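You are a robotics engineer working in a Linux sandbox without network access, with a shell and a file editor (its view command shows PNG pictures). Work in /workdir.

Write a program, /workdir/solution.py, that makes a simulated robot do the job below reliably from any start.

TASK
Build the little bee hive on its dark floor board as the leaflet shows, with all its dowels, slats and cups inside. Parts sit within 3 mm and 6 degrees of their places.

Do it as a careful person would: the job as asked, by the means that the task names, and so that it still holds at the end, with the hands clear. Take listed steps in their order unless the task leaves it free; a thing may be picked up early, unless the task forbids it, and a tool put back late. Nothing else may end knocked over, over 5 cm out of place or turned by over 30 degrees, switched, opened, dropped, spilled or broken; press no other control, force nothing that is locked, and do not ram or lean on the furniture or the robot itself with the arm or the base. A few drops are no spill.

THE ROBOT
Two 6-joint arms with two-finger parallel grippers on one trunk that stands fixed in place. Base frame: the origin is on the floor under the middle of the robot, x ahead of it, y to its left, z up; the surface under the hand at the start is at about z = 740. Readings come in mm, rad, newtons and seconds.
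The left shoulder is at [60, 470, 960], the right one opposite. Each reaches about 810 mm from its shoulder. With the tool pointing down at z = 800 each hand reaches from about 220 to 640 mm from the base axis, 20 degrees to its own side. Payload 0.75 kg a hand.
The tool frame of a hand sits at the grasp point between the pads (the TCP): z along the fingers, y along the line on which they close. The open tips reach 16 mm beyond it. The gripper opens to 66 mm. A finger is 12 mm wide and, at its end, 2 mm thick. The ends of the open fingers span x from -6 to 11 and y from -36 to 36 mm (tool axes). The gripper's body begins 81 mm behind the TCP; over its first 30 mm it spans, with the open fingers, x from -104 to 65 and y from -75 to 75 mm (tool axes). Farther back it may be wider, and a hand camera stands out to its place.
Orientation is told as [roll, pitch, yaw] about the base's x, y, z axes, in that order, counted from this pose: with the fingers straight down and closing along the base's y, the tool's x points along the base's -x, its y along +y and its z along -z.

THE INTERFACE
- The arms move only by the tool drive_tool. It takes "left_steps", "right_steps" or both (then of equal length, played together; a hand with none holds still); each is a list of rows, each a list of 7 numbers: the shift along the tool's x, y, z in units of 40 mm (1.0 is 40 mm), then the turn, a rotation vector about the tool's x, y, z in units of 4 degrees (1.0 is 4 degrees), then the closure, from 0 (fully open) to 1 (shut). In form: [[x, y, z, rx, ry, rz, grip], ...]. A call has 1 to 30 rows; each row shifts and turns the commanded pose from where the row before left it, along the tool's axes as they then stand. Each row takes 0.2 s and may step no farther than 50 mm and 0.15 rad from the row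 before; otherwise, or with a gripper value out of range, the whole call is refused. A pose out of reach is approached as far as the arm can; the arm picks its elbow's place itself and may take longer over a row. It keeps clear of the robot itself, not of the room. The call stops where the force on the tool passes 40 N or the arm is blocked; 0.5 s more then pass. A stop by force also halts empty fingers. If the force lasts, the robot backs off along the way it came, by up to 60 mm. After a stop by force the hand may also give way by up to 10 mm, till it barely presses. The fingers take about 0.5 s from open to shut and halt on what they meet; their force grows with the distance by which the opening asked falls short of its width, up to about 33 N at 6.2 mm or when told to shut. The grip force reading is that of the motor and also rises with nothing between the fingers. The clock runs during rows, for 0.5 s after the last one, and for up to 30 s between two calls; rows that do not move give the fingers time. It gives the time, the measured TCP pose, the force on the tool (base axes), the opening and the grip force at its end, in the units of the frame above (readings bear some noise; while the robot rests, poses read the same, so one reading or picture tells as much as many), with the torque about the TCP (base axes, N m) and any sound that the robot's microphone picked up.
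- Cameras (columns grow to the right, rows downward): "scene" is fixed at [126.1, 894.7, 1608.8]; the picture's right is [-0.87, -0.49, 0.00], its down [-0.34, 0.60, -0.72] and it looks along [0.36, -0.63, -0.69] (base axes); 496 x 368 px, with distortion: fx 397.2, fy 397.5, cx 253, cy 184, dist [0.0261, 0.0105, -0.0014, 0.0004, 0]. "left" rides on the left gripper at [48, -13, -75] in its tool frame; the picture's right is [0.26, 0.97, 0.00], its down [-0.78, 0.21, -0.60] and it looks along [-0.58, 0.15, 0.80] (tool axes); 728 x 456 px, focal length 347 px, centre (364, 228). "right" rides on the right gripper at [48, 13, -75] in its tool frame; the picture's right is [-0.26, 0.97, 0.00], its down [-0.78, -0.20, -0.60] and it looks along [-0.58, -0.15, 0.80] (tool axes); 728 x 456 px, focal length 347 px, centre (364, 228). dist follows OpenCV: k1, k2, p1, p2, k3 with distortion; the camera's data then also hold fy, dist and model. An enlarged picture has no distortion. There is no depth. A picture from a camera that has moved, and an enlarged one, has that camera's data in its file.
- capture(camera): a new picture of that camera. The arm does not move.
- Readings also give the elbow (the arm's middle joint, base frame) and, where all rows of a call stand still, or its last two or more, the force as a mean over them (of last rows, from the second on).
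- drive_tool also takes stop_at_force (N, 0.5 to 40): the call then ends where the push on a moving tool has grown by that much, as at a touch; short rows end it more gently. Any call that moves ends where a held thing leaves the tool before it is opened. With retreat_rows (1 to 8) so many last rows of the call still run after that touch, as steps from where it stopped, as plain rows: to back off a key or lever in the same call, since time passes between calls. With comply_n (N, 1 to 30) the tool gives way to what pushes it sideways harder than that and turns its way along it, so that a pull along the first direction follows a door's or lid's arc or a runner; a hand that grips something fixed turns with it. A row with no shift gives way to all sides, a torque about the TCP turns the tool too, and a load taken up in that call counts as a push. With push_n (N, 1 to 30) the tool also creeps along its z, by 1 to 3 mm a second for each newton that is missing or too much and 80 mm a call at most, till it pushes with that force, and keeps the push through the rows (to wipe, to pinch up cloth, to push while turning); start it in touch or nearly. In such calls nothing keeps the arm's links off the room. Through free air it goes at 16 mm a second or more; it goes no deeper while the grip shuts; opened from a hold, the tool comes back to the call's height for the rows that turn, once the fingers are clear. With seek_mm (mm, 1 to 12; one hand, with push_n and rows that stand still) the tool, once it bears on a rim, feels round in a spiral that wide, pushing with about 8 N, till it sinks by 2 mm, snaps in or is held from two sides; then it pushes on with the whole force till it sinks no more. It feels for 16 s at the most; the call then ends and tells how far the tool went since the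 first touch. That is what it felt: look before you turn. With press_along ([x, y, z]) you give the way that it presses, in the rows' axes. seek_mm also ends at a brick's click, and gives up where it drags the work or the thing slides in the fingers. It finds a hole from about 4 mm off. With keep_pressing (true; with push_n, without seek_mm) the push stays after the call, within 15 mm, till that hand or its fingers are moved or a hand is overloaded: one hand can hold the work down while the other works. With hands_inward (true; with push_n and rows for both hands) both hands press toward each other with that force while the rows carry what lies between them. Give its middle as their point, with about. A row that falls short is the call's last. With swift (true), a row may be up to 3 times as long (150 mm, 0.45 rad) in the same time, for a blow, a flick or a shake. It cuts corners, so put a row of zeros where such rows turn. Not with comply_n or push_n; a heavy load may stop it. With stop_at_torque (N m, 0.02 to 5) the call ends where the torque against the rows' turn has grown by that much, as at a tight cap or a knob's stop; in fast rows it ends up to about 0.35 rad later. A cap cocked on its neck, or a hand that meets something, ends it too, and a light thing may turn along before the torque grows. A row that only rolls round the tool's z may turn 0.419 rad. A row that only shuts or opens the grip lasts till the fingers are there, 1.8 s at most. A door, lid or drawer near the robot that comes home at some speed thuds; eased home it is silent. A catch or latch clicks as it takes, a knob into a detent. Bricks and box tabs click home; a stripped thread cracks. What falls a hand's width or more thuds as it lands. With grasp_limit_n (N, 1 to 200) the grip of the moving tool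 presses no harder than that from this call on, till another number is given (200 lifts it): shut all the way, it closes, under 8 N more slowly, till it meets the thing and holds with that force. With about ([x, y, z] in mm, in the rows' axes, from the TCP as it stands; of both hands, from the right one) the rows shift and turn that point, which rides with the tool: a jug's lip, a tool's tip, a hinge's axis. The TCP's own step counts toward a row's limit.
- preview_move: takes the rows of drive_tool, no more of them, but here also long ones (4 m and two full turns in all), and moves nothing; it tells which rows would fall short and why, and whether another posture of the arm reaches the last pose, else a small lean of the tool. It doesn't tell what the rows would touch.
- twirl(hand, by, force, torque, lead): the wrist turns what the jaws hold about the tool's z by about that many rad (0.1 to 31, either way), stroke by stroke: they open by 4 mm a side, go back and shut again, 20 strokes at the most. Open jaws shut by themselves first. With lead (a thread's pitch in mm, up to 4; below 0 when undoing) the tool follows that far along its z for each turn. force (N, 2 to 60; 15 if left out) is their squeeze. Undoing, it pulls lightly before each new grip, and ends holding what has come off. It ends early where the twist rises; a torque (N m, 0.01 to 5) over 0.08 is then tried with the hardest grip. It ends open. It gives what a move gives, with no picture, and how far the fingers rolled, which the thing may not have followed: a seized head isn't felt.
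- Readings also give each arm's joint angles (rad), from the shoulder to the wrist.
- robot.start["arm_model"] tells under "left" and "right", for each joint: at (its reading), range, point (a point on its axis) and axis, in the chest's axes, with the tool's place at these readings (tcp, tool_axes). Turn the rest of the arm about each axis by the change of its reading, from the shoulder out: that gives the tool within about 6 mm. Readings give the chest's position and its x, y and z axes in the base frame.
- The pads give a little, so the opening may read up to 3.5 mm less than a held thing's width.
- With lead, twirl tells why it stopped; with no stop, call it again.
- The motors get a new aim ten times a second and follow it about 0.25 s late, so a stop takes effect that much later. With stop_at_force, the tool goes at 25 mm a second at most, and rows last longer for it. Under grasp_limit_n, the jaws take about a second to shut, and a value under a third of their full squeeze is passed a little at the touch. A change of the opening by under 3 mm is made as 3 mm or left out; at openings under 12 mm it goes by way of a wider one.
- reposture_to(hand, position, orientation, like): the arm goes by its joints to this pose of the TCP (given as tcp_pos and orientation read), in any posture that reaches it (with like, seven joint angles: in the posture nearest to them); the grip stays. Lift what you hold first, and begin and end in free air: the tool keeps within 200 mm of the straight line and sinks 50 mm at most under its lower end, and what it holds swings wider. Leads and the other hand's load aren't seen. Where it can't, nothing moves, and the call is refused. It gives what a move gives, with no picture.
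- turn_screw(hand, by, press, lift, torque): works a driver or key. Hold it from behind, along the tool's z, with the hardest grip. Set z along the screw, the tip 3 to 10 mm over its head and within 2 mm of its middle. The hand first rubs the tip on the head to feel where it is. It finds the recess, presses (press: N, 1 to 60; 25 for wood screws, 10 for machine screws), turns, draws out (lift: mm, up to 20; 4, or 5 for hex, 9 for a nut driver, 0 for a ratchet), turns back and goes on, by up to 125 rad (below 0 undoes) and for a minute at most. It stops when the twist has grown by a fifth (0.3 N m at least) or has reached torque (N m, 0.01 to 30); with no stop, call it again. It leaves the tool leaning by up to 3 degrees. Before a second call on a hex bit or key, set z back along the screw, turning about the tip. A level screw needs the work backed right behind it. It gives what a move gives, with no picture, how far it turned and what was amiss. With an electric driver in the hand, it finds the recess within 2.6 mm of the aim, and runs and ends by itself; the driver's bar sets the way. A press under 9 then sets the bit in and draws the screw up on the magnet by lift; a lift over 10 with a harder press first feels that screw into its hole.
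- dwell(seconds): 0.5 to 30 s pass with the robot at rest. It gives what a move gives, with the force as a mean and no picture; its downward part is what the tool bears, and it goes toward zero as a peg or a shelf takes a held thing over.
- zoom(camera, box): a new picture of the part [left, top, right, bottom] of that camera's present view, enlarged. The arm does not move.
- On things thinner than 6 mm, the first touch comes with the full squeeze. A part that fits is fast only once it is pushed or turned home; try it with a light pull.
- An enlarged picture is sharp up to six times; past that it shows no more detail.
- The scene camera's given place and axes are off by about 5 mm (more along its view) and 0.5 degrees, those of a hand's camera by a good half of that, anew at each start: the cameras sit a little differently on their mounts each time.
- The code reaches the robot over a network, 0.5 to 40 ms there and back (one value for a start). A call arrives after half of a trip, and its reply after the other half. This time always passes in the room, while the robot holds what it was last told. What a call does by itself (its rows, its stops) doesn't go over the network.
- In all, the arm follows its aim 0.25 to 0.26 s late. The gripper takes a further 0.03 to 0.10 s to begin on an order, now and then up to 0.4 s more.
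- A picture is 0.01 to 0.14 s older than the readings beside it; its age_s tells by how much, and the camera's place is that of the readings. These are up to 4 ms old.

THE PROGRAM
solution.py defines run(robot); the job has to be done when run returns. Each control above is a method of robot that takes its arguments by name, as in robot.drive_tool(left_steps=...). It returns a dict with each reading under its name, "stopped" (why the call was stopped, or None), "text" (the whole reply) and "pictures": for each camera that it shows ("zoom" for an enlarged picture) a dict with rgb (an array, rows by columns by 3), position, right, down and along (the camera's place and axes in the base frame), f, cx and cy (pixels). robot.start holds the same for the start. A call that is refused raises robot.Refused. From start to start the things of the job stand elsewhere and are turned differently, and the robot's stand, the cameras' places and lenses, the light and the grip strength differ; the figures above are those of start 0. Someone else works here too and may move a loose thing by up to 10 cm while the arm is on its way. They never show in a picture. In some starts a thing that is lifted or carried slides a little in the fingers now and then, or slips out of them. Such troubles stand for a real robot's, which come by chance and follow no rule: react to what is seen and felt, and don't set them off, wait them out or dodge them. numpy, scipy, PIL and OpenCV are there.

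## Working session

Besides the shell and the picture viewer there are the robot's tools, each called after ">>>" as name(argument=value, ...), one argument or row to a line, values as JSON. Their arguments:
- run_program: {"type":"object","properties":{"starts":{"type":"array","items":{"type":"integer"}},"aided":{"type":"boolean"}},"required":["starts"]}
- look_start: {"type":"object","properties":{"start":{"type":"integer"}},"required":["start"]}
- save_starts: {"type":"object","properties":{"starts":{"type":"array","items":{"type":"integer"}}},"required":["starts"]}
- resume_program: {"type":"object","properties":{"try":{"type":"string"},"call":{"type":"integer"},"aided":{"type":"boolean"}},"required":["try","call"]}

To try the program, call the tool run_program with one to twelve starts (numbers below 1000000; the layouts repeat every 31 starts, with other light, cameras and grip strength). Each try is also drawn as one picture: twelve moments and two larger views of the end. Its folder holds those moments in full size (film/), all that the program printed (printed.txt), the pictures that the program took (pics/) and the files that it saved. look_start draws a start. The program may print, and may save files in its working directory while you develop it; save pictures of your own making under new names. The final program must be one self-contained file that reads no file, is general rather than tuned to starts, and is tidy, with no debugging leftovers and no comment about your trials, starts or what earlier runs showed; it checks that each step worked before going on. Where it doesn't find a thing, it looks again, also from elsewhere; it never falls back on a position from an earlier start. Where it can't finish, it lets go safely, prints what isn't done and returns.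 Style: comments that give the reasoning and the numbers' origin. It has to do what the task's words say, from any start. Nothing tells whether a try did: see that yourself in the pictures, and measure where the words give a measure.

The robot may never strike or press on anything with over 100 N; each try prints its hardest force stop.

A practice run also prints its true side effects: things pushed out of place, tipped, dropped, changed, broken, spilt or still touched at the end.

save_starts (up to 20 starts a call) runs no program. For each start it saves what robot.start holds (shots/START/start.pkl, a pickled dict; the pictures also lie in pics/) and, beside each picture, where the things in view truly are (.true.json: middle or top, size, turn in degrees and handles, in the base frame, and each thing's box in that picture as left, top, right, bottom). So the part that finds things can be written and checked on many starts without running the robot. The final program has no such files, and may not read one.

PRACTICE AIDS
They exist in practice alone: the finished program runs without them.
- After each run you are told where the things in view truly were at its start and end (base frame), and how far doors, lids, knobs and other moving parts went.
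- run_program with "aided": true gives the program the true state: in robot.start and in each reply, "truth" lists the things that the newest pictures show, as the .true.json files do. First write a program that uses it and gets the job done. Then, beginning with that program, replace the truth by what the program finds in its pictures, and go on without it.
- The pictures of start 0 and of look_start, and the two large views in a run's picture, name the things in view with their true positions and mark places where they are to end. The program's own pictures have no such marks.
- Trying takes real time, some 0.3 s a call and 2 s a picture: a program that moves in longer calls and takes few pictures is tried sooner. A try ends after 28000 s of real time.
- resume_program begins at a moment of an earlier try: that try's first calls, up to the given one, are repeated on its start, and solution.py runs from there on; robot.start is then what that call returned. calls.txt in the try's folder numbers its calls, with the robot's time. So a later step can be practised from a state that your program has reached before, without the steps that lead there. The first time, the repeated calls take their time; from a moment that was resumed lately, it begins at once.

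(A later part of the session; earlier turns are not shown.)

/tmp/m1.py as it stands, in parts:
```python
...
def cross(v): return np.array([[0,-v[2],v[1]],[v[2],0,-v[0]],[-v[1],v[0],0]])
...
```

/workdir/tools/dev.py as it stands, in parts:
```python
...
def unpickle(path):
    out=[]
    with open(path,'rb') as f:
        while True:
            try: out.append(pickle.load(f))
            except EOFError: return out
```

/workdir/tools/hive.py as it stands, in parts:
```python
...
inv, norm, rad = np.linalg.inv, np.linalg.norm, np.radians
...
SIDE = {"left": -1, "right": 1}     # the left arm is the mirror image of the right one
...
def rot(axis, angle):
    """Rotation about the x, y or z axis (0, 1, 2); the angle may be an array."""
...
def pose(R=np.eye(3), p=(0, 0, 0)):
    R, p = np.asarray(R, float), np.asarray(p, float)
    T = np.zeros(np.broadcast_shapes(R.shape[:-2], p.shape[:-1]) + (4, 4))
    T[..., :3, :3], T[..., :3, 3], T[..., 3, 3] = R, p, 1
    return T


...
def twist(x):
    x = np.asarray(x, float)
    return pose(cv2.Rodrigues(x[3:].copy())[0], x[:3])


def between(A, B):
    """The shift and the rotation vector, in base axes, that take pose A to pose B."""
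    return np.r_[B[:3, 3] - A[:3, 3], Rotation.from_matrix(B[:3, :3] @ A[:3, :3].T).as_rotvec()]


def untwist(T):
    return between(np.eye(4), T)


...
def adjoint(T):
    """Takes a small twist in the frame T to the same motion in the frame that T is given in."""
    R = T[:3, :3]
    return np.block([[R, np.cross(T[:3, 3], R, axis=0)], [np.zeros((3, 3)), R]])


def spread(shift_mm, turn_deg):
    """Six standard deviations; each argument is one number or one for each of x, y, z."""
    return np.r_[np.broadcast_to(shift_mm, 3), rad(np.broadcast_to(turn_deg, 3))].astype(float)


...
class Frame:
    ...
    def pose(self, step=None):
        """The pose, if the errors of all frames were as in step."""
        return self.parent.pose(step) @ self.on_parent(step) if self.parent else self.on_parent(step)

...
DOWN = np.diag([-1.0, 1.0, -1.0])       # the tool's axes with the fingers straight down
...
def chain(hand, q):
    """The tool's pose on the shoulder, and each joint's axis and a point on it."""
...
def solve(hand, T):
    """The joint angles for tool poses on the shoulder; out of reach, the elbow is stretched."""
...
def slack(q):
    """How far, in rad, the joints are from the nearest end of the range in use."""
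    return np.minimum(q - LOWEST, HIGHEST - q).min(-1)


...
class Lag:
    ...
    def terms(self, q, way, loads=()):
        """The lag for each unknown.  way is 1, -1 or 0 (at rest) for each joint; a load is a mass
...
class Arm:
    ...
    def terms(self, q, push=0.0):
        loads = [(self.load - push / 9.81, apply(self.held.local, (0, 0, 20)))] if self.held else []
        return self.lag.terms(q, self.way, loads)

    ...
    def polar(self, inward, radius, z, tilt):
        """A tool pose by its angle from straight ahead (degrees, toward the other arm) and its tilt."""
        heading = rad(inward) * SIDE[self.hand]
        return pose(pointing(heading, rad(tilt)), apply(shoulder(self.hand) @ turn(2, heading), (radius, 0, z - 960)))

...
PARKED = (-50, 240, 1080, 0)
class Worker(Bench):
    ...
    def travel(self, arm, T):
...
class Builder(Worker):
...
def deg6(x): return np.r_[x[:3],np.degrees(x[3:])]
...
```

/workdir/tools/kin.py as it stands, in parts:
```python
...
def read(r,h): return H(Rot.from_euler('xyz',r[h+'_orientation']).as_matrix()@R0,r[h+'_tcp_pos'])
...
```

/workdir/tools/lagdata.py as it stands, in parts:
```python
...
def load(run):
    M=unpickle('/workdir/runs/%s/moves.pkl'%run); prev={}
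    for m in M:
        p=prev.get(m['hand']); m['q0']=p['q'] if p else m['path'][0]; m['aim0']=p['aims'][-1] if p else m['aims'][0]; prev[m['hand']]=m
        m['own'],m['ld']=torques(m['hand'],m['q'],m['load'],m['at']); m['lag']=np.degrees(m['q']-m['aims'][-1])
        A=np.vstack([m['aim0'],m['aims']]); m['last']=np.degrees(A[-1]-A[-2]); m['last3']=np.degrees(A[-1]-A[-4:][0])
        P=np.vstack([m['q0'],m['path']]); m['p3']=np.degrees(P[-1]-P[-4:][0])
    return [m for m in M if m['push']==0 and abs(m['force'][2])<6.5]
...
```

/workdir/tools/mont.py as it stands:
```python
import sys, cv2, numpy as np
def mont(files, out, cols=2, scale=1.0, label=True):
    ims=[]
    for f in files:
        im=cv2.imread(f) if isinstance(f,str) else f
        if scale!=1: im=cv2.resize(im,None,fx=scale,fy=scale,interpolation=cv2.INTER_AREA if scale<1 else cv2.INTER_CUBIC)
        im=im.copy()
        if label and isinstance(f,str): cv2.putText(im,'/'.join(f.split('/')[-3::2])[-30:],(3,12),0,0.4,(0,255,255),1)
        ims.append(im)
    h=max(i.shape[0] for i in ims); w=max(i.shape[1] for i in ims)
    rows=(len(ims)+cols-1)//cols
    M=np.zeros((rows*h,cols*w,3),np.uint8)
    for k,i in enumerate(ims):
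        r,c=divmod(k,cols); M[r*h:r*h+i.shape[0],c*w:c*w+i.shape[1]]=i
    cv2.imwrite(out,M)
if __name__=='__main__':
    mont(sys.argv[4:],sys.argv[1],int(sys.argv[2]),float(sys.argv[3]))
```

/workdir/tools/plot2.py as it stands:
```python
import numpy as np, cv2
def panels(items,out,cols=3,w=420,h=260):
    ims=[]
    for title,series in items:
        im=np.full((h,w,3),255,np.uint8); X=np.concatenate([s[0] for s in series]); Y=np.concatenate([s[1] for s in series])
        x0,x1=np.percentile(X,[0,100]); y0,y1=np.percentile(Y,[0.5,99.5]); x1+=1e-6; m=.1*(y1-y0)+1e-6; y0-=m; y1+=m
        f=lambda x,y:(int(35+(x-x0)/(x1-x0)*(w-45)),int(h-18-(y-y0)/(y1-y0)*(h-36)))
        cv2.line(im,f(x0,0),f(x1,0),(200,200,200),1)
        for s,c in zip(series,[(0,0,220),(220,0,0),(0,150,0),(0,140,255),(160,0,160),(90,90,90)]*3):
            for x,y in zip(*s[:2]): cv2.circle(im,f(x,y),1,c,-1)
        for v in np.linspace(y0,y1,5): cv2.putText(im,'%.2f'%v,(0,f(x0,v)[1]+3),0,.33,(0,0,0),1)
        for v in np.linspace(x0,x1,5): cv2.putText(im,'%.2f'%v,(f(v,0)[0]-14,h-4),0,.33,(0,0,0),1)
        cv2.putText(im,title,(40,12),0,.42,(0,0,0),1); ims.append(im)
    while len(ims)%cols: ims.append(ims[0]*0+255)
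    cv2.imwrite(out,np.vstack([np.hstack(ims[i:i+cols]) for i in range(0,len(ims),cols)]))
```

```bash
cd /workdir; cat > /tmp/b.py <<'E'
import sys,glob,collections; sys.path.insert(0,'/workdir/tools')
from dev import *
std={'stopped','clock','pictures','chest position','chest axes'}|{h+'_'+k for h in SIDE for k in ('tcp_pos','orientation','wrist_force','torque','finger_gap','finger_force','joint angles','elbow')}
for f in sorted(glob.glob('/workdir/runs/%s*/replies.pkl'%sys.argv[1])):
    C=collections.Counter(); print(f)
    for c,n,k,r in unpickle(f):
        for key in r:
            if key not in std:
                C[key]+=1
                if 'joints allow' not in key and C[key]<=6:
                    h=list(k)[0].split('_')[0]
                    print('  ',c,key[:30],str(r[key])[:170],np.degrees(np.delete(r.get(h+'_joint angles',[0]*7),2)).round(), r.get(h+'_tcp_pos'))
    print('  ',dict(C))
E
python3 /tmp/b.py 018
```

```text
/workdir/runs/018_start1/replies.pkl
   2 left_mean force [2.63, 0.72, 1.0] [-22.0  -9.0 100.0   0.0 110.0   0.0] [281.2, 558.9, 1071.1]
   2 right_mean force [1.01, 1.02, 0.55] [-22.0  -9.0 100.0   0.0 110.0   0.0] [281.2, 558.9, 1071.1]
   3 taken  [0.0 0.0 0.0 0.0 0.0 0.0] None
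   4 left_mean force [3.11, 0.86, 0.75] [-22.0  -9.0 100.0   0.0 110.0   0.0] [281.1, 559.0, 1071.0]
   4 right_mean force [0.72, 1.02, 0.54] [-22.0  -9.0 100.0   0.0 110.0   0.0] [281.1, 559.0, 1071.0]
   5 taken  [0.0 0.0 0.0 0.0 0.0 0.0] None
   6 left_mean force [2.89, 0.97, 1.07] [-22.0  -9.0 100.0   0.0 110.0   0.0] [280.9, 558.9, 1071.0]
   6 right_mean force [0.42, 0.92, 0.51] [-22.0  -9.0 100.0   0.0 110.0   0.0] [280.9, 558.9, 1071.0]
   7 taken  [0.0 0.0 0.0 0.0 0.0 0.0] None
   8 left_mean force [2.05, 0.6, 0.52] [-22.0  -9.0 100.0   0.0 110.0   0.0] [280.9, 558.9, 1070.9]
   8 right_mean force [0.79, 1.07, 0.55] [-22.0  -9.0 100.0   0.0 110.0   0.0] [280.9, 558.9, 1070.9]
   9 taken  [0.0 0.0 0.0 0.0 0.0 0.0] None
   11 left_mean force [1.86, 0.32, 0.17] [-22.0  -9.0 100.0   0.0 110.0   0.0] [282.7, -559.8, 1070.2]
   11 right_mean force [3.57, -0.99, 0.79] [-22.0  -9.0 100.0   0.0 110.0   0.0] [282.7, -559.8, 1070.2]
   12 taken  [0.0 0.0 0.0 0.0 0.0 0.0] None
   13 left_mean force [1.5, 0.31, 0.05] [-22.0  -9.0 100.0   0.0 110.0  -0.0] [281.5, -560.1, 1070.5]
   13 right_mean force [2.43, -0.67, 0.92] [-22.0  -9.0 100.0   0.0 110.0  -0.0] [281.5, -560.1, 1070.5]
   14 taken  [0.0 0.0 0.0 0.0 0.0 0.0] None
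   592 left hand out of reach, approa row 2 (row 2: the arm would meet the robot's body; short by 6.0 mm and 0.0 rad) [ 74.0  61.0  50.0 -10.0  41.0   8.0] [263.9, -165.7, 777.7]
   805 left hand out of reach, approa row 3 (row 3: the arm would meet the robot's body; short by 3.0 mm and 0.0 rad) [ 75.0  57.0  58.0 -20.0  30.0  22.0] [262.3, -169.2, 782.5]
   {"left joints allow a turn about the tool's z of": 1054, 'left_mean force': 66, 'right_mean force': 66, 'taken': 242, "right joints allow a turn about the tool's z of": 74, 'left hand out of reach, approached as far as the arm can': 2}
/workdir/runs/018_start10/replies.pkl
   2 left_mean force [2.2, 0.17, 0.61] [-22.0  -9.0 101.0   0.0 110.0  -1.0] [280.7, 561.1, 1069.0]
   2 right_mean force [1.2, 0.55, 0.7] [-22.0  -9.0 101.0   0.0 110.0  -1.0] [280.7, 561.1, 1069.0]
   3 taken  [0.0 0.0 0.0 0.0 0.0 0.0] None
   4 left_mean force [2.32, 0.36, 0.27] [-22.0  -9.0 101.0  -0.0 110.0  -1.0] [280.6, 561.2, 1069.0]
   4 right_mean force [0.5, 1.05, 0.32] [-22.0  -9.0 101.0  -0.0 110.0  -1.0] [280.6, 561.2, 1069.0]
   5 taken  [0.0 0.0 0.0 0.0 0.0 0.0] None
   6 left_mean force [2.18, 0.52, 0.28] [-22.0  -9.0 101.0  -0.0 110.0  -1.0] [280.6, 561.3, 1069.1]
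   6 right_mean force [0.69, 0.61, 0.3] [-22.0  -9.0 101.0  -0.0 110.0  -1.0] [280.6, 561.3, 1069.1]
   7 taken  [0.0 0.0 0.0 0.0 0.0 0.0] None
   8 left_mean force [1.86, 0.47, 0.18] [-22.0  -9.0 101.0  -0.0 110.0  -1.0] [280.4, 561.3, 1069.1]
   8 right_mean force [0.55, 0.72, 0.35] [-22.0  -9.0 101.0  -0.0 110.0  -1.0] [280.4, 561.3, 1069.1]
   9 taken  [0.0 0.0 0.0 0.0 0.0 0.0] None
   11 left_mean force [1.54, 0.12, -0.25] [-22.0  -8.0 100.0  -0.0 110.0  -0.0] [283.0, -559.4, 1070.1]
   11 right_mean force [2.99, -0.78, 1.29] [-22.0  -8.0 100.0  -0.0 110.0  -0.0] [283.0, -559.4, 1070.1]
   12 taken  [0.0 0.0 0.0 0.0 0.0 0.0] None
   13 left_mean force [1.56, 0.38, -0.03] [-22.0  -9.0 101.0   0.0 110.0  -0.0] [281.6, -559.7, 1069.9]
   13 right_mean force [2.96, -0.79, 1.37] [-22.0  -9.0 101.0   0.0 110.0  -0.0] [281.6, -559.7, 1069.9]
   14 taken  [0.0 0.0 0.0 0.0 0.0 0.0] None
   {"left joints allow a turn about the tool's z of": 404, 'left_mean force': 75, 'right_mean force': 75, 'taken': 191, "right joints allow a turn about the tool's z of": 136}
/workdir/runs/018_start11/replies.pkl
   2 left_mean force [3.25, 0.46, 1.19] [-22.0  -8.0 100.0   0.0 110.0  -0.0] [283.2, 560.5, 1071.3]
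   2 right_mean force [0.21, -0.18, -0.17] [-22.0  -8.0 100.0   0.0 110.0  -0.0] [283.2, 560.5, 1071.3]
   3 taken  [0.0 0.0 0.0 0.0 0.0 0.0] None
   4 left_mean force [2.03, 0.32, 0.56] [-22.0  -8.0 100.0   0.0 110.0  -0.0] [282.1, 560.1, 1071.6]
   4 right_mean force [0.03, -0.19, 0.12] [-22.0  -8.0 100.0   0.0 110.0  -0.0] [282.1, 560.1, 1071.6]
   5 taken  [0.0 0.0 0.0 0.0 0.0 0.0] None
   6 left_mean force [1.36, 0.21, 0.62] [-22.0  -8.0 100.0  -0.0 110.0  -0.0] [282.0, 560.4, 1071.5]
   6 right_mean force [-0.05, -0.35, 0.08] [-22.0  -8.0 100.0  -0.0 110.0  -0.0] [282.0, 560.4, 1071.5]
   7 taken  [0.0 0.0 0.0 0.0 0.0 0.0] None
   8 left_mean force [2.08, 0.64, 0.33] [-22.0  -8.0 100.0  -0.0 110.0  -0.0] [282.1, 560.5, 1071.4]
   8 right_mean force [0.01, -0.04, -0.09] [-22.0  -8.0 100.0  -0.0 110.0  -0.0] [282.1, 560.5, 1071.4]
   9 taken  [0.0 0.0 0.0 0.0 0.0 0.0] None
   11 left_mean force [1.88, 0.29, 0.16] [-22.0  -8.0 100.0  -0.0 110.0  -0.0] [282.1, -560.3, 1070.8]
   11 right_mean force [3.37, -0.63, 1.06] [-22.0  -8.0 100.0  -0.0 110.0  -0.0] [282.1, -560.3, 1070.8]
   12 taken  [0.0 0.0 0.0 0.0 0.0 0.0] None
   13 left_mean force [1.35, 0.51, 0.1] [-22.0  -8.0 100.0  -0.0 110.0  -0.0] [281.6, -560.2, 1070.8]
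   13 right_mean force [2.51, -0.59, 0.73] [-22.0  -8.0 100.0  -0.0 110.0  -0.0] [281.6, -560.2, 1070.8]
   14 taken  [0.0 0.0 0.0 0.0 0.0 0.0] None
   {"left joints allow a turn about the tool's z of": 213, 'left_mean force': 61, 'right_mean force': 61, 'taken': 161, "right joints allow a turn about the tool's z of": 199}
/workdir/runs/018_start15/replies.pkl
   2 left_mean force [3.71, 0.64, 1.2] [-22.0  -8.0 100.0   0.0 110.0  -0.0] [283.7, 560.2, 1072.5]
   2 right_mean force [-0.52, -0.3, -0.18] [-22.0  -8.0 100.0   0.0 110.0  -0.0] [283.7, 560.2, 1072.5]
   3 taken  [0.0 0.0 0.0 0.0 0.0 0.0] None
   4 left_mean force [2.3, 0.52, 0.41] [-22.0  -8.0 100.0   0.0 111.0  -0.0] [283.1, 560.1, 1072.7]
   4 right_mean force [-0.38, -0.05, -0.19] [-22.0  -8.0 100.0   0.0 111.0  -0.0] [283.1, 560.1, 1072.7]
   5 taken  [0.0 0.0 0.0 0.0 0.0 0.0] None
   6 left_mean force [2.58, 0.53, 0.34] [-22.0  -8.0 100.0  -0.0 111.0  -0.0] [282.6, 560.7, 1072.6]
   6 right_mean force [-0.29, -0.03, -0.16] [-22.0  -8.0 100.0  -0.0 111.0  -0.0] [282.6, 560.7, 1072.6]
   7 taken  [0.0 0.0 0.0 0.0 0.0 0.0] None
   8 left_mean force [2.06, 0.61, 0.1] [-22.0  -8.0 100.0  -0.0 111.0  -0.0] [282.5, 560.8, 1072.6]
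   8 right_mean force [-0.15, -0.13, 0.06] [-22.0  -8.0 100.0  -0.0 111.0  -0.0] [282.5, 560.8, 1072.6]
   9 taken  [0.0 0.0 0.0 0.0 0.0 0.0] None
   11 left_mean force [1.65, 0.6, 0.36] [-23.0  -8.0 101.0  -0.0 110.0  -1.0] [281.8, -563.3, 1068.3]
   11 right_mean force [3.03, -0.97, 1.0] [-23.0  -8.0 101.0  -0.0 110.0  -1.0] [281.8, -563.3, 1068.3]
   12 taken  [0.0 0.0 0.0 0.0 0.0 0.0] None
   13 left_mean force [1.42, 0.61, 0.0] [-23.0  -8.0 101.0  -0.0 110.0  -1.0] [281.5, -563.5, 1068.3]
   13 right_mean force [2.83, -0.88, 1.04] [-23.0  -8.0 101.0  -0.0 110.0  -1.0] [281.5, -563.5, 1068.3]
   14 taken  [0.0 0.0 0.0 0.0 0.0 0.0] None
   {"left joints allow a turn about the tool's z of": 166, 'left_mean force': 90, 'right_mean force': 90, 'taken': 336, "right joints allow a turn about the tool's z of": 1113}
/workdir/runs/018_start6/replies.pkl
   2 left_mean force [2.94, 0.56, 1.1] [-22.0  -9.0 101.0  -0.0 110.0  -0.0] [281.5, 560.5, 1069.6]
   2 right_mean force [-0.96, -1.31, -0.59] [-22.0  -9.0 101.0  -0.0 110.0  -0.0] [281.5, 560.5, 1069.6]
   3 taken  [0.0 0.0 0.0 0.0 0.0 0.0] None
   4 left_mean force [3.18, 0.8, 1.51] [-22.0  -9.0 101.0   0.0 110.0  -0.0] [281.1, 560.5, 1069.3]
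   4 right_mean force [-0.99, -1.01, -0.05] [-22.0  -9.0 101.0   0.0 110.0  -0.0] [281.1, 560.5, 1069.3]
   5 taken  [0.0 0.0 0.0 0.0 0.0 0.0] None
   6 left_mean force [2.51, 0.56, 0.82] [-22.0  -9.0 101.0  -0.0 110.0  -0.0] [280.8, 560.8, 1069.2]
   6 right_mean force [-0.69, -0.85, -0.53] [-22.0  -9.0 101.0  -0.0 110.0  -0.0] [280.8, 560.8, 1069.2]
   7 taken  [0.0 0.0 0.0 0.0 0.0 0.0] None
   8 left_mean force [2.2, 0.45, 0.5] [-22.0  -9.0 101.0   0.0 110.0  -0.0] [280.6, 561.0, 1069.2]
   8 right_mean force [-0.61, -1.08, -0.39] [-22.0  -9.0 101.0   0.0 110.0  -0.0] [280.6, 561.0, 1069.2]
   9 taken  [0.0 0.0 0.0 0.0 0.0 0.0] None
   11 left_mean force [1.98, 0.59, 0.24] [-22.0  -8.0 100.0  -0.0 111.0  -0.0] [281.9, -561.5, 1072.6]
   11 right_mean force [3.74, -0.89, 1.82] [-22.0  -8.0 100.0  -0.0 111.0  -0.0] [281.9, -561.5, 1072.6]
   12 taken  [0.0 0.0 0.0 0.0 0.0 0.0] None
   13 left_mean force [1.98, 0.47, -0.03] [-22.0  -9.0 100.0  -0.0 111.0  -0.0] [281.2, -561.5, 1073.0]
   13 right_mean force [3.16, -1.1, 1.44] [-22.0  -9.0 100.0  -0.0 111.0  -0.0] [281.2, -561.5, 1073.0]
   14 taken  [0.0 0.0 0.0 0.0 0.0 0.0] None
   1626 left hand out of reach, approa row 1 (row 1: joint 2 at its end (1 is at the shoulder); short by 11.0 mm and 0.0 rad) [ 40.0  70.0  18.0  23.0  75.0 -59.0] [516.3, -10.7, 838.1]
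   1628 left hand out of reach, approa row 1 (row 1: joint 2 at its end (1 is at the shoulder); short by 29.0 mm and 0.017 rad) [ 40.0  70.0  19.0  23.0  74.0 -59.0] [518.0, -11.4, 835.2]
   1632 left hand out of reach, approa row 5 (row 5: joint 2 at its end (1 is at the shoulder); short by 6.0 mm and 0.0 rad) [ 39.0  69.0  27.0  25.0  67.0 -62.0] [523.0, -5.7, 804.5]
   1634 left hand out of reach, approa row 2 (row 2: joint 2 at its end (1 is at the shoulder); short by 21.0 mm and 0.017 rad) [ 39.0  70.0  23.0  24.0  70.0 -61.0] [523.0, -5.7, 809.1]
   1635 left hand out of reach, approa row 3 (row 3: joint 2 at its end (1 is at the shoulder); short by 12.0 mm and 0.017 rad) [ 40.0  71.0  22.0  23.0  71.0 -60.0] [519.9, -6.9, 807.0]
   1639 left hand out of reach, approa row 1 (row 1: joint 2 at its end (1 is at the shoulder); short by 26.0 mm and 0.017 rad) [ 39.0  69.0  27.0  25.0  66.0 -62.0] [523.7, -11.3, 804.9]
   1665 stops so far 1, the hardest at 46 N [  20.0   34.0  134.0   90.0   54.0 -142.0] [293.4, 214.8, 768.5]
   1665 stopped in row 28 (left hand) the force on the tool passed its limit at 46 N (the readings are from after the stop); the commanded pose is now the measured one [  20.0   34.0  134.0   90.0   54.0 -142.0] [293.4, 214.8, 768.5]
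   1666 stops so far 1, the hardest at 46 N [  20.0   31.0  134.0   89.0   54.0 -140.0] [295.9, 214.2, 782.4]
   1667 stops so far 1, the hardest at 46 N [  20.0   31.0  134.0   89.0   54.0 -140.0] [295.7, 214.3, 782.4]
   1668 stops so far 1, the hardest at 46 N [  22.0   28.0  133.0   90.0   54.0 -137.0] [302.5, 197.2, 802.9]
   1670 stops so far 1, the hardest at 46 N [  22.0   28.0  133.0   90.0   54.0 -137.0] [303.5, 196.8, 803.7]
   1671 stops so far 1, the hardest at 46 N [ 77.0  25.0  86.0 -31.0  72.0  58.0] [260.4, 42.1, 923.5]
   {"left joints allow a turn about the tool's z of": 1431, 'left_mean force': 130, 'right_mean force': 130, 'taken': 336, "right joints allow a turn about the tool's z of": 18, 'left hand out of reach, approached as far as the arm can': 50, 'stops so far': 82, 'stopped in row 28 (left hand)': 1}
/workdir/runs/018_start8/replies.pkl
   2 left_mean force [0.16, -0.27, -2.36] [-22.0  -9.0 101.0   0.0 110.0  -0.0] [280.3, 560.3, 1070.5]
   2 right_mean force [1.36, 1.39, 0.41] [-22.0  -9.0 101.0   0.0 110.0  -0.0] [280.3, 560.3, 1070.5]
   3 taken  [0.0 0.0 0.0 0.0 0.0 0.0] None
   4 left_mean force [0.2, 0.05, -1.66] [-22.0  -9.0 100.0   0.0 110.0  -0.0] [279.7, 560.2, 1072.1]
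   4 right_mean force [0.75, 1.57, 0.31] [-22.0  -9.0 100.0   0.0 110.0  -0.0] [279.7, 560.2, 1072.1]
   5 taken  [0.0 0.0 0.0 0.0 0.0 0.0] None
   6 left_mean force [-0.8, 0.11, -2.01] [-22.0  -9.0 100.0  -0.0 110.0  -0.0] [279.8, 560.3, 1072.4]
   6 right_mean force [0.49, 1.23, 0.23] [-22.0  -9.0 100.0  -0.0 110.0  -0.0] [279.8, 560.3, 1072.4]
   7 taken  [0.0 0.0 0.0 0.0 0.0 0.0] None
   8 left_mean force [-0.16, 0.01, -1.47] [-22.0  -9.0 100.0  -0.0 110.0  -0.0] [279.9, 560.4, 1072.6]
   8 right_mean force [0.78, 1.29, 0.71] [-22.0  -9.0 100.0  -0.0 110.0  -0.0] [279.9, 560.4, 1072.6]
   9 taken  [0.0 0.0 0.0 0.0 0.0 0.0] None
   11 left_mean force [0.17, 0.13, -1.37] [-22.0  -8.0 100.0   0.0 110.0  -0.0] [283.2, -560.6, 1069.4]
   11 right_mean force [3.4, -0.95, 0.76] [-22.0  -8.0 100.0   0.0 110.0  -0.0] [283.2, -560.6, 1069.4]
   12 taken  [0.0 0.0 0.0 0.0 0.0 0.0] None
   13 left_mean force [0.06, 0.03, -1.08] [-22.0  -8.0 100.0   0.0 110.0  -0.0] [282.3, -560.3, 1069.7]
   13 right_mean force [3.77, -0.95, 1.01] [-22.0  -8.0 100.0   0.0 110.0  -0.0] [282.3, -560.3, 1069.7]
   14 taken  [0.0 0.0 0.0 0.0 0.0 0.0] None
   690 right hand out of reach, appro row 29 (row 29: the arm would meet the robot's body; short by 14.0 mm and 0.0 rad) [ 75.0  54.0  57.0  14.0  36.0 -28.0] [205.9, 183.3, 813.6]
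   692 right hand out of reach, appro row 1 (row 1: the arm would meet the robot's body; short by 10.0 mm and 0.017 rad) [ 75.0  54.0  57.0  14.0  36.0 -28.0] [206.0, 183.2, 813.3]
   693 right hand out of reach, appro row 1 (row 1: the arm would meet the robot's body; short by 5.0 mm and 0.017 rad) [ 75.0  54.0  57.0  14.0  36.0 -28.0] [206.0, 183.1, 813.1]
   {"left joints allow a turn about the tool's z of": 511, 'left_mean force': 81, 'right_mean force': 81, 'taken': 255, "right joints allow a turn about the tool's z of": 556, 'right hand out of reach, approached as far as the arm can': 3}
```

```bash
cd /workdir; cat > /tmp/c.py <<'E'
import sys; sys.path.insert(0,'/workdir/tools')
from lagdata import *
def series(run,h):
    M={m['call']:m for m in load(run) if m['hand']==h and (m['p3']*m['way']>.5).sum()>=5}
    L=Lag(h); out=[]; rows=[]
    for c,n,k,r in unpickle('/workdir/runs/%s/replies.pkl'%run):
        if any('out of reach' in key for key in r) or r['stopped']: break
        if n=='drive_tool' and h+'_steps' in k: rows+=k[h+'_steps']
        if c in M:
            m=M[c]
            pred=m['aims'][-1]+L.terms(m['q'],m['way'],[(m['load'],m['at'])] if m['load'] else [])@L.x
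            out.append((c,len(rows),deg6(between(chain(h,pred)[0],chain(h,m['q'])[0])),chain(h,m['aims'][-1])[0]))
    return np.array(rows),out
items=[]
for run,h in (('018_start15','right'),('018_start6','left'),('018_start10','left'),('018_start8','left')):
    rows,out=series(run,h)
    c=np.array([o[1] for o in out]); E=np.array([o[2] for o in out])
    items+=[(run+' '+h+' xyz vs rows',[(c,E[:,k]) for k in range(3)]),(run+' rot',[(c,E[:,k]) for k in range(3,6)])]
    print(run,len(rows),np.percentile(norm(rows[:,:3],axis=1)*40,[10,25,50,75,90]),np.percentile(norm(rows[:,3:6],axis=1)*4,[10,25,50,75,90]))
panels(items,'/workdir/view/a.png',2,640,240)
E
python3 /tmp/c.py
```

```text
018_start15 6183 [ 0.3  1.6  5.7 13.1 25.8] [0.0 0.2 0.7 2.2 4.5]
018_start6 6331 [ 0.3  2.6  6.0 13.9 24.3] [0.0 0.0 0.7 1.9 4.5]
018_start10 2524 [ 0.8  4.8 14.6 25.3 33.8] [0.0 0.3 1.5 4.4 6.1]
018_start8 2578 [ 0.4  2.1  8.0 17.1 28.3] [0.0 0.3 1.0 4.4 5.9]
```

View /workdir/view/a.png

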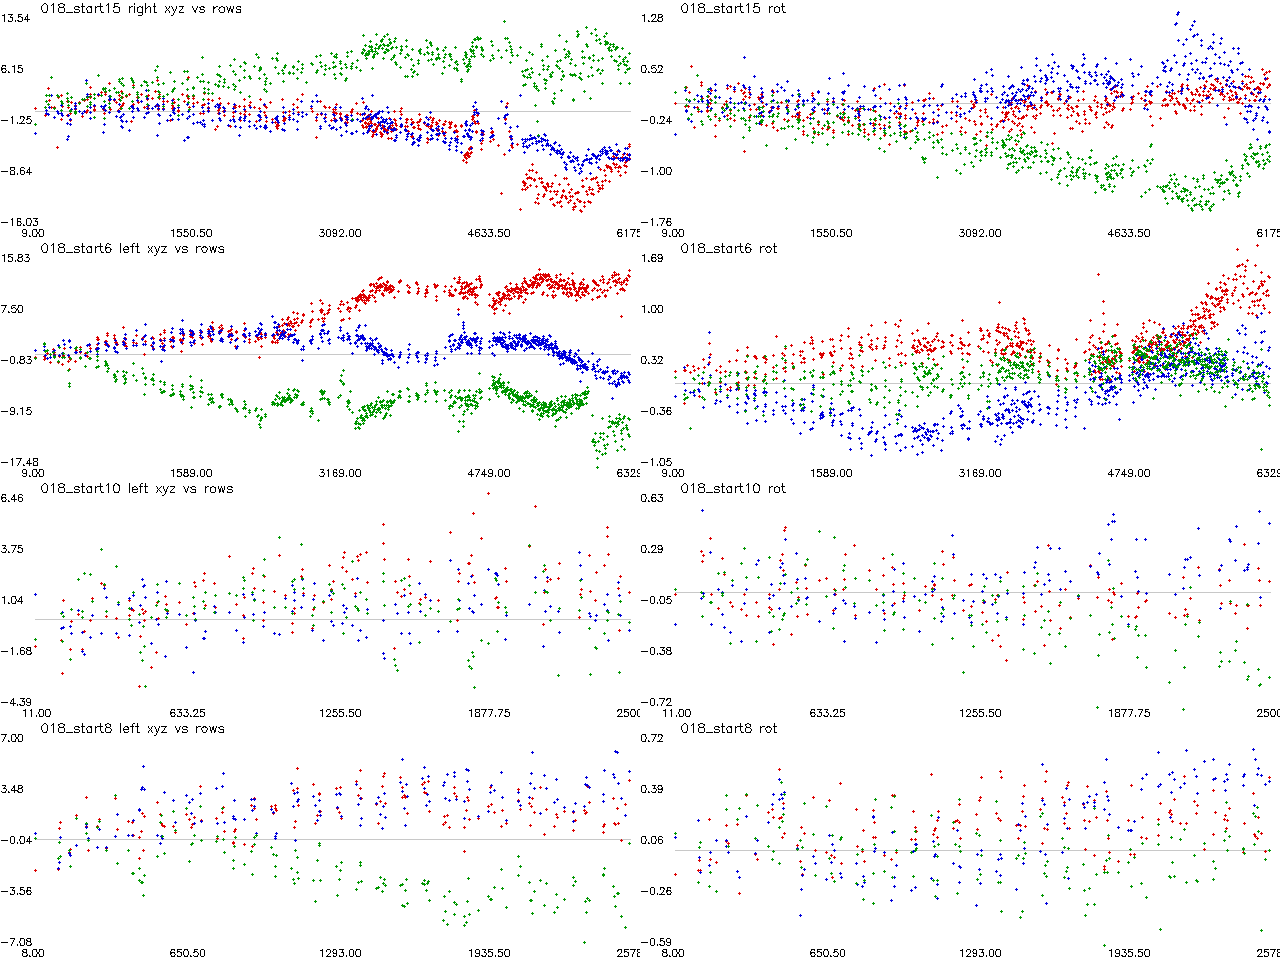

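```bash
cd /workdir; cat > /tmp/d.py <<'E'
exec(open('/tmp/c.py').read().split('items=[]')[0])
U=spread(40,4)
def chainrows(T0,rows,rule):
    T=T0.copy(); out=[T]
    for r in rows:
        T=T@rule(np.array(r[:6])); out.append(T)
    return out
def dead(r,a,b):
    r=r.copy()
    if norm(r[:3])*40<a: r[:3]=0
    if norm(r[3:])*4<b: r[3:]=0
    return twist(r*U)
rules=dict(exact=lambda r:twist(r*U),r2=lambda r:twist(r.round(2)*U),r3=lambda r:twist(r.round(3)*U),r4=lambda r:twist(r.round(4)*U),
  f16=lambda r:twist(r.astype(np.float16).astype(float)*U),
  mm1=lambda r:twist(np.r_[(r*U)[:3].round(1),(r*U)[3:].round(3)]),
  mm2=lambda r:twist(np.r_[(r*U)[:3].round(2),(r*U)[3:].round(4)]),
  d1=lambda r:dead(r,.1,.02),d2=lambda r:dead(r,.5,.1),
  eul=lambda r:pose(Rotation.from_euler('xyz',(r*U)[3:]).as_matrix(),(r*U)[:3]))
for run,h in (('018_start15','right'),('018_start6','left'),('018_start10','left'),('018_start8','left')):
    rows,out=series(run,h); E=np.array([o[2] for o in out]); n=np.array([o[1] for o in out])
    ex=chainrows(np.eye(4),rows,rules['exact']); T0=out[0][3]@inv(ex[n[0]]); ex=[T0@T for T in ex]
    print(run)
    for name,rule in rules.items():
        C=chainrows(T0,rows,rule); D=np.array([deg6(between(ex[k],C[k])) for k in n])
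        print('  ',name,'size',np.sqrt((D**2).mean(0)),'left',np.sqrt(((E-D)**2).mean(0)))
E
python3 /tmp/d.py
```

```text
018_start15
   exact size [0.0 0.0 0.0 0.0 0.0 0.0] left [5.8 3.7 6.8 0.2 0.4 0.8]
   r2 size [68.0 34.8 15.2  1.3  1.3  2.2] left [73.2 38.0  9.8  1.3  1.5  3.0]
   r3 size [0.8 1.4 1.2 0.2 0.1 0.2] left [5.3 5.0 5.9 0.3 0.5 0.7]
   r4 size [0.0 0.1 0.1 0.0 0.0 0.0] left [5.9 3.8 6.9 0.2 0.4 0.8]
   f16 size [0.1 0.1 0.1 0.0 0.0 0.0] left [5.8 3.8 6.8 0.2 0.4 0.9]
   mm1 size [11.0  4.6  4.5  1.4  3.7  2.8] left [5.9 2.8 9.8 1.4 4.0 2.1]
   mm2 size [0.3 0.3 1.0 0.2 0.3 0.1] left [5.9 3.5 7.5 0.4 0.6 0.9]
   d1 size [1.2 1.0 2.3 0.6 0.6 0.5] left [6.9 3.1 6.0 0.7 0.8 0.8]
   d2 size [ 33.9 107.4  15.5   0.8   1.3   1.0] left [ 38.5 104.6  10.6   0.8   1.5   1.6]
   eul size [ 52.7  33.4 107.8  26.6  32.1  14.1] left [ 53.7  33.9 102.2  26.6  31.9  14.9]
018_start6
   exact size [0.0 0.0 0.0 0.0 0.0 0.0] left [9.2 2.5 8.0 0.7 0.4 0.3]
   r2 size [22.1 22.7 18.6  1.8  2.6  0.5] left [14.9 23.6 25.4  2.4  2.7  0.6]
   r3 size [0.7 1.5 1.6 0.1 0.1 0.1] left [8.8 1.9 6.8 0.6 0.5 0.2]
   r4 size [0.1 0.0 0.1 0.0 0.0 0.0] left [9.2 2.5 8.0 0.7 0.4 0.3]
   f16 size [0.2 0.1 0.1 0.0 0.0 0.0] left [9.3 2.5 8.0 0.7 0.4 0.2]
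   mm1 size [18.8  4.3 22.9  6.2  1.0  3.0] left [11.9  3.9 22.7  6.9  1.2  3.2]
   mm2 size [0.7 1.0 1.8 0.2 0.3 0.1] left [9.6 3.0 9.6 0.8 0.4 0.3]
   d1 size [1.2 1.1 1.9 0.3 0.8 0.3] left [8.5 2.9 6.9 0.5 1.0 0.2]
   d2 size [33.6 56.9 14.0  1.1  1.5  2.0] left [25.0 55.6 21.6  0.6  1.6  2.2]
   eul size [110.2 136.0  65.3   9.6  16.3  41.4] left [113.8 137.1  69.5   9.1  16.4  41.2]
018_start10
   exact size [0.0 0.0 0.0 0.0 0.0 0.0] left [2.2 1.3 1.6 0.2 0.2 0.3]
   r2 size [3.5 6.1 2.6 0.2 0.2 0.3] left [5.0 6.7 2.9 0.3 0.3 0.3]
   r3 size [0.6 0.3 0.2 0.0 0.1 0.1] left [2.1 1.3 1.6 0.2 0.2 0.2]
   r4 size [0.0 0.1 0.0 0.0 0.0 0.0] left [2.3 1.3 1.7 0.2 0.2 0.3]
   f16 size [0.1 0.1 0.1 0.0 0.0 0.0] left [2.3 1.3 1.7 0.2 0.2 0.3]
   mm1 size [2.9 3.6 2.2 0.5 0.3 0.3] left [2.0 3.2 3.0 0.5 0.3 0.3]
   mm2 size [0.5 0.3 0.6 0.0 0.0 0.1] left [2.4 1.3 1.6 0.2 0.2 0.2]
   d1 size [0.2 0.2 0.3 0.1 0.0 0.0] left [2.4 1.3 1.7 0.2 0.2 0.3]
   d2 size [ 1.7 20.8  4.3  0.3  0.3  0.3] left [ 2.4 20.4  4.3  0.3  0.5  0.5]
   eul size [42.5 21.7 73.2  8.5 18.6  1.7] left [43.4 22.2 72.7  8.5 18.5  1.6]
018_start8
   exact size [0.0 0.0 0.0 0.0 0.0 0.0] left [2.3 2.9 3.1 0.2 0.3 0.2]
   r2 size [10.8  7.2 13.5  1.0  0.5  1.3] left [12.6  9.4 11.0  1.1  0.5  1.4]
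   r3 size [0.7 0.3 0.8 0.1 0.0 0.0] left [1.8 3.1 2.5 0.3 0.3 0.2]
   r4 size [0.0 0.0 0.0 0.0 0.0 0.0] left [2.3 2.9 3.1 0.2 0.3 0.2]
   f16 size [0.2 0.1 0.1 0.0 0.0 0.0] left [2.5 3.0 3.1 0.2 0.3 0.2]
   mm1 size [4.6 5.7 5.8 0.6 3.2 1.3] left [4.4 3.8 5.6 0.5 3.0 1.3]
   mm2 size [0.2 0.1 0.2 0.0 0.1 0.1] left [2.3 2.9 3.1 0.2 0.3 0.2]
   d1 size [2.0 1.0 0.7 0.2 0.3 0.6] left [3.5 3.4 3.3 0.2 0.5 0.7]
   d2 size [ 6.4 36.2 15.0  0.7  0.4  1.5] left [ 7.9 33.7 12.3  0.5  0.5  1.4]
   eul size [87.6 57.4 44.2  9.1 12.0 26.3] left [88.5 58.2 44.3  8.9 11.8 26.3]
```

```bash
cd /workdir; python3 - <<'E'
s=open('/tmp/d.py').read()
a=s.index('rules=dict'); b=s.index('for run,h in')
s=s[:a]+"rules=dict(exact=lambda r:twist(r*U),g07=lambda r:twist(r*np.r_[40,40,40,.07,.07,.07]),g0698=lambda r:twist(r*np.r_[40,40,40,.0698,.0698,.0698]),g0696=lambda r:twist(r*np.r_[40,40,40,.0696,.0696,.0696]),t=lambda r:twist(r*U*np.r_[1.003,1.003,1.003,1,1,1]))\n"+s[b:]
open('/tmp/d2.py','w').write(s)
E
python3 /tmp/d2.py
```

```text
018_start15
   exact size [0.0 0.0 0.0 0.0 0.0 0.0] left [5.8 3.7 6.8 0.2 0.4 0.8]
   g07 size [2.7 1.2 0.5 0.1 0.1 0.1] left [7.6 4.8 7.0 0.2 0.3 0.9]
   g0698 size [0.2 0.1 0.0 0.0 0.0 0.0] left [5.7 3.6 6.8 0.2 0.4 0.8]
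   g0696 size [3.1 1.3 0.5 0.1 0.1 0.1] left [4.9 2.5 6.6 0.3 0.4 0.8]
   t size [0.5 0.6 0.5 0.0 0.0 0.0] left [6.2 3.8 7.3 0.2 0.4 0.8]
018_start6
   exact size [0.0 0.0 0.0 0.0 0.0 0.0] left [9.2 2.5 8.0 0.7 0.4 0.3]
   g07 size [0.9 0.8 1.7 0.2 0.3 0.3] left [8.8 2.9 9.2 0.5 0.6 0.3]
   g0698 size [0.1 0.1 0.1 0.0 0.0 0.0] left [9.3 2.4 7.9 0.7 0.4 0.3]
   g0696 size [1.0 0.9 1.9 0.3 0.3 0.3] left [9.8 2.2 6.7 0.9 0.4 0.5]
   t size [0.3 0.5 0.7 0.0 0.0 0.0] left [9.4 2.4 7.4 0.7 0.4 0.3]
018_start10
   exact size [0.0 0.0 0.0 0.0 0.0 0.0] left [2.2 1.3 1.6 0.2 0.2 0.3]
   g07 size [3.3 2.5 2.7 0.3 0.1 0.1] left [5.2 3.3 2.8 0.3 0.2 0.3]
   g0698 size [0.2 0.2 0.2 0.0 0.0 0.0] left [2.1 1.2 1.7 0.2 0.2 0.3]
   g0696 size [3.8 2.9 3.1 0.3 0.1 0.2] left [2.5 2.6 3.8 0.4 0.2 0.3]
   t size [0.5 0.6 0.4 0.0 0.0 0.0] left [2.0 1.5 1.9 0.2 0.2 0.3]
018_start8
   exact size [0.0 0.0 0.0 0.0 0.0 0.0] left [2.3 2.9 3.1 0.2 0.3 0.2]
   g07 size [1.8 0.5 1.6 0.2 0.4 0.3] left [1.7 3.2 3.9 0.2 0.3 0.4]
   g0698 size [0.1 0.0 0.1 0.0 0.0 0.0] left [2.4 2.9 3.1 0.2 0.3 0.2]
   g0696 size [2.1 0.5 1.8 0.2 0.4 0.3] left [4.0 2.6 3.1 0.4 0.6 0.4]
   t size [0.4 0.5 0.4 0.0 0.0 0.0] left [2.0 3.1 2.8 0.2 0.3 0.2]
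```

```bash
cd /workdir; cat > /tmp/d3.py <<'E'
exec(open('/tmp/c.py').read().split('items=[]')[0])
U=spread(40,4)
for run,h in (('018_start15','right'),('018_start6','left'),('018_start10','left'),('018_start8','left'),('018_start11','left')):
    rows,out=series(run,h); E=np.array([o[2] for o in out]); n=np.array([o[1] for o in out]); R=rows[:,:6]*U
    T=[np.eye(4)]
    for r in R: T.append(T[-1]@twist(r))
    T=np.array(T); T=out[0][3]@inv(T[n[0]])@T
    Ad=np.array([adjoint(t) for t in T[:-1]]); nz=(np.abs(R).sum(1)>0)[:,None,None]
    back=np.array([adjoint(pose(p=-T[k][:3,3])) for k in n])
    def feat(F):  # F: rows x 6 x params (tool twist)
        C=np.vstack([np.zeros((1,6,F.shape[2])),np.cumsum(Ad@F,0)])
        return back@C[n]
    I=np.eye(6)[None]
    sets=dict(none=np.zeros((len(R),6,1)),bias=I*nz,gain=I*R[:,None,:],absgain=I*np.abs(R[:,None,:]),size=I*np.r_['1',np.repeat(norm(R[:,:3],axis=1)[:,None],3,1),np.repeat(norm(R[:,3:],axis=1)[:,None],3,1)][:,None,:],
       full=np.concatenate([I*R[:,k,None,None] for k in range(6)],2),cross=np.c_[np.cross(R[:,3:],R[:,:3]),0*R[:,:3]][:,:,None],
       base=inv(Ad)@np.array([adjoint(pose(p=t[:3,3])) for t in T[:-1]])*nz)
    W=1/spread(1,.15); y=(E*np.r_[1,1,1,[np.pi/180]*3])*W
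    print(run)
    for name,F in sets.items():
        A=np.concatenate([feat(F),back],2)*W[None,:,None]; A=A.reshape(-1,A.shape[2]); s=norm(A,axis=0)+1e-9
        x=np.linalg.lstsq(A/s,y.ravel(),rcond=1e-8)[0]/s; res=(y.ravel()-A@x).reshape(-1,6)
        print('  ',name,np.sqrt((res**2).mean(0)),(x[:6]*1000 if name not in('full','none') else ''))
E
python3 /tmp/d3.py
```

```text
018_start15
   none [3.1 2.2 2.8 1.5 2.0 2.9] 
   bias [1.6 1.3 2.1 1.4 1.8 1.4] [ 0.8 -1.1 -1.8  0.0  0.0  0.0]
   gain [2.3 1.7 2.0 1.3 1.9 2.7] [-8.5  6.7  8.5  0.4  4.4  1.4]
   absgain [1.6 1.3 2.2 1.3 1.9 1.4] [ 0.2 -0.3 -0.3 -0.0  0.2  0.2]
   size [1.6 1.3 2.2 1.3 1.9 1.4] [ 0.1 -0.1 -0.2  0.0  0.1  0.2]
   full [1.6 1.2 1.9 1.3 1.8 1.4] 
   cross [1.7 1.4 2.6 1.4 2.0 2.8] [   11.5 -1630.0  7185.1  6918.6    -0.9     3.7]
   base [1.7 1.2 2.1 1.3 1.8 1.4] [-1.2 -1.0  1.1  0.0  0.0 -0.0]
018_start6
   none [3.7 2.1 2.6 2.3 2.6 1.4] 
   bias [1.8 2.7 2.2 2.1 2.1 1.4] [-2.1 -2.1  1.6 -0.0  0.0  0.0]
   gain [2.1 2.0 2.6 1.9 2.4 1.9] [-14.0   4.4   6.5  -1.7  -6.1  -1.5]
   absgain [1.5 2.3 2.3 2.1 2.4 1.3] [-0.7 -0.8  0.2 -0.3  0.1  0.0]
   size [1.7 2.6 2.2 2.1 2.3 1.3] [-0.2 -0.3  0.2 -0.1  0.1  0.0]
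   full [1.4 1.4 1.5 1.6 1.6 1.3] 
   cross [1.4 1.8 3.2 2.3 2.6 1.4] [  -11.0  -352.8   656.8 -8240.8     9.7    -2.3]
   base [1.6 1.8 2.1 1.8 1.9 1.3] [ 2.1 -0.7 -0.9  0.0  0.0  0.0]
018_start10
   none [1.7 1.2 1.5 1.1 1.3 1.5] 
   bias [1.2 1.1 1.5 1.0 1.1 1.2] [-1.1  1.5  1.1  0.0  0.0  0.0]
   gain [1.4 1.2 1.5 1.1 1.3 1.3] [-1.2 -0.7 -1.5 -2.9 -1.3 -0.9]
   absgain [1.2 1.1 1.5 1.0 1.1 1.2] [-0.2  0.3  0.2  0.2  0.2  0.1]
   size [1.3 1.1 1.5 1.0 1.1 1.2] [-0.1  0.1  0.1  0.1  0.1  0.1]
   full [1.2 1.1 1.4 1.0 1.1 1.2] 
   cross [1.4 1.2 1.6 1.1 1.3 1.5] [  -5.1  611.2 1352.4 1514.6   -0.2    1.2]
   base [1.2 1.1 1.5 1.0 1.1 1.2] [ 1.5  0.4 -0.4 -0.0  0.0 -0.0]
018_start8
   none [1.3 1.6 1.9 1.1 1.7 1.3] 
   bias [1.3 1.3 1.2 1.0 1.3 1.3] [ 0.1  1.3  2.8 -0.0  0.0  0.0]
   gain [1.3 1.5 1.9 1.1 1.6 1.4] [-1.3 -0.1  2.2  0.2 -1.4  0.5]
   absgain [1.3 1.3 1.2 1.0 1.3 1.3] [ 0.0  0.3  0.4 -0.1  0.3  0.1]
   size [1.3 1.3 1.3 1.0 1.3 1.3] [ 0.0  0.1  0.3 -0.0  0.1  0.1]
   full [1.2 1.3 1.3 1.1 1.3 1.2] 
   cross [1.6 1.5 1.5 1.1 1.7 1.3] [   9.4 3715.6 1809.3 -440.8    2.6    2.7]
   base [1.3 1.3 1.2 1.0 1.3 1.3] [ 0.6  1.4 -2.4  0.0  0.0 -0.0]
018_start11
   none [0.9 1.0 1.3 1.2 1.2 1.2] 
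   bias [0.9 0.9 1.3 1.2 1.2 1.2] [-2.0 -1.7  1.3  0.0  0.0  0.0]
   gain [0.9 0.9 1.3 1.2 1.2 1.1] [ 0.4 -1.0 -1.8 -1.2 -0.6 -0.1]
   absgain [0.9 0.9 1.3 1.2 1.2 1.2] [-0.2 -0.2  0.1  0.0  0.0  0.1]
   size [0.9 0.9 1.3 1.2 1.2 1.2] [-0.1 -0.1  0.1  0.0  0.0  0.0]
   full [0.8 0.9 1.2 1.2 1.2 1.1] 
   cross [0.9 1.0 1.3 1.2 1.2 1.2] [  -4.9  190.6  599.0 1529.5    0.2    2.7]
   base [0.9 0.9 1.3 1.2 1.2 1.2] [ 0.4 -1.4 -0.6  0.0  0.0 -0.0]
```

```bash
cd /workdir; cp solution.py tools/job_dev.py; cat > solution.py <<'E'
import sys; sys.path.insert(0,'/workdir/tools')
from dev import *
def run(robot):
    print([ (j['range']) for j in robot.start['arm_model']['left']['joints']] if 'joints' in robot.start['arm_model']['left'] else robot.start['arm_model']['left'])
    w=Builder(robot); out=[]
    arm=w.arms['left']; w.working=arm
    w.travel(w.arms['right'],w.arms['right'].polar(*PARKED))
    w.travel(arm,arm.polar(40,400,1000,10))
    rng=np.random.default_rng(0)
    n=0
    while n<330:
        r,z,tilt,side,spin=rng.uniform(200,720),rng.uniform(760,1080),rng.uniform(-25,55),rng.normal(0,25),rng.uniform(-100,100)
        T=pose(rot(2,rad(-30+spin))@rot(1,-rad(tilt))@rot(0,rad(side*.3))@DOWN,(r*np.cos(rad(-30)),r*np.sin(rad(-30)),z-960))
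        q=solve('left',T)
        if slack(q)<.05 or abs(q[0]-rad(35))>rad(15): continue
        n+=1
        qs=[arm.q+(q-arm.q)*s for s in (.25,.5,.75)]+[np.r_[a,q[1:]] for a in rad(np.arange(46,99,2))]
        P=[arm.aim]+[chain('left',x)[0] for x in qs]
        rows=[[*map(float,untwist(inv(a)@b)/spread(40,4)),0.] for a,b in zip(P,P[1:])]
        try: rep=robot.preview_move(left_steps=rows)
        except robot.Refused as e: print('refused',e); continue
        if n<3: print(rep)
        out.append((np.array(qs),rep['text']))
    pickle.dump(out,open('prev.pkl','wb'))
E
```

```text
(no output)
```

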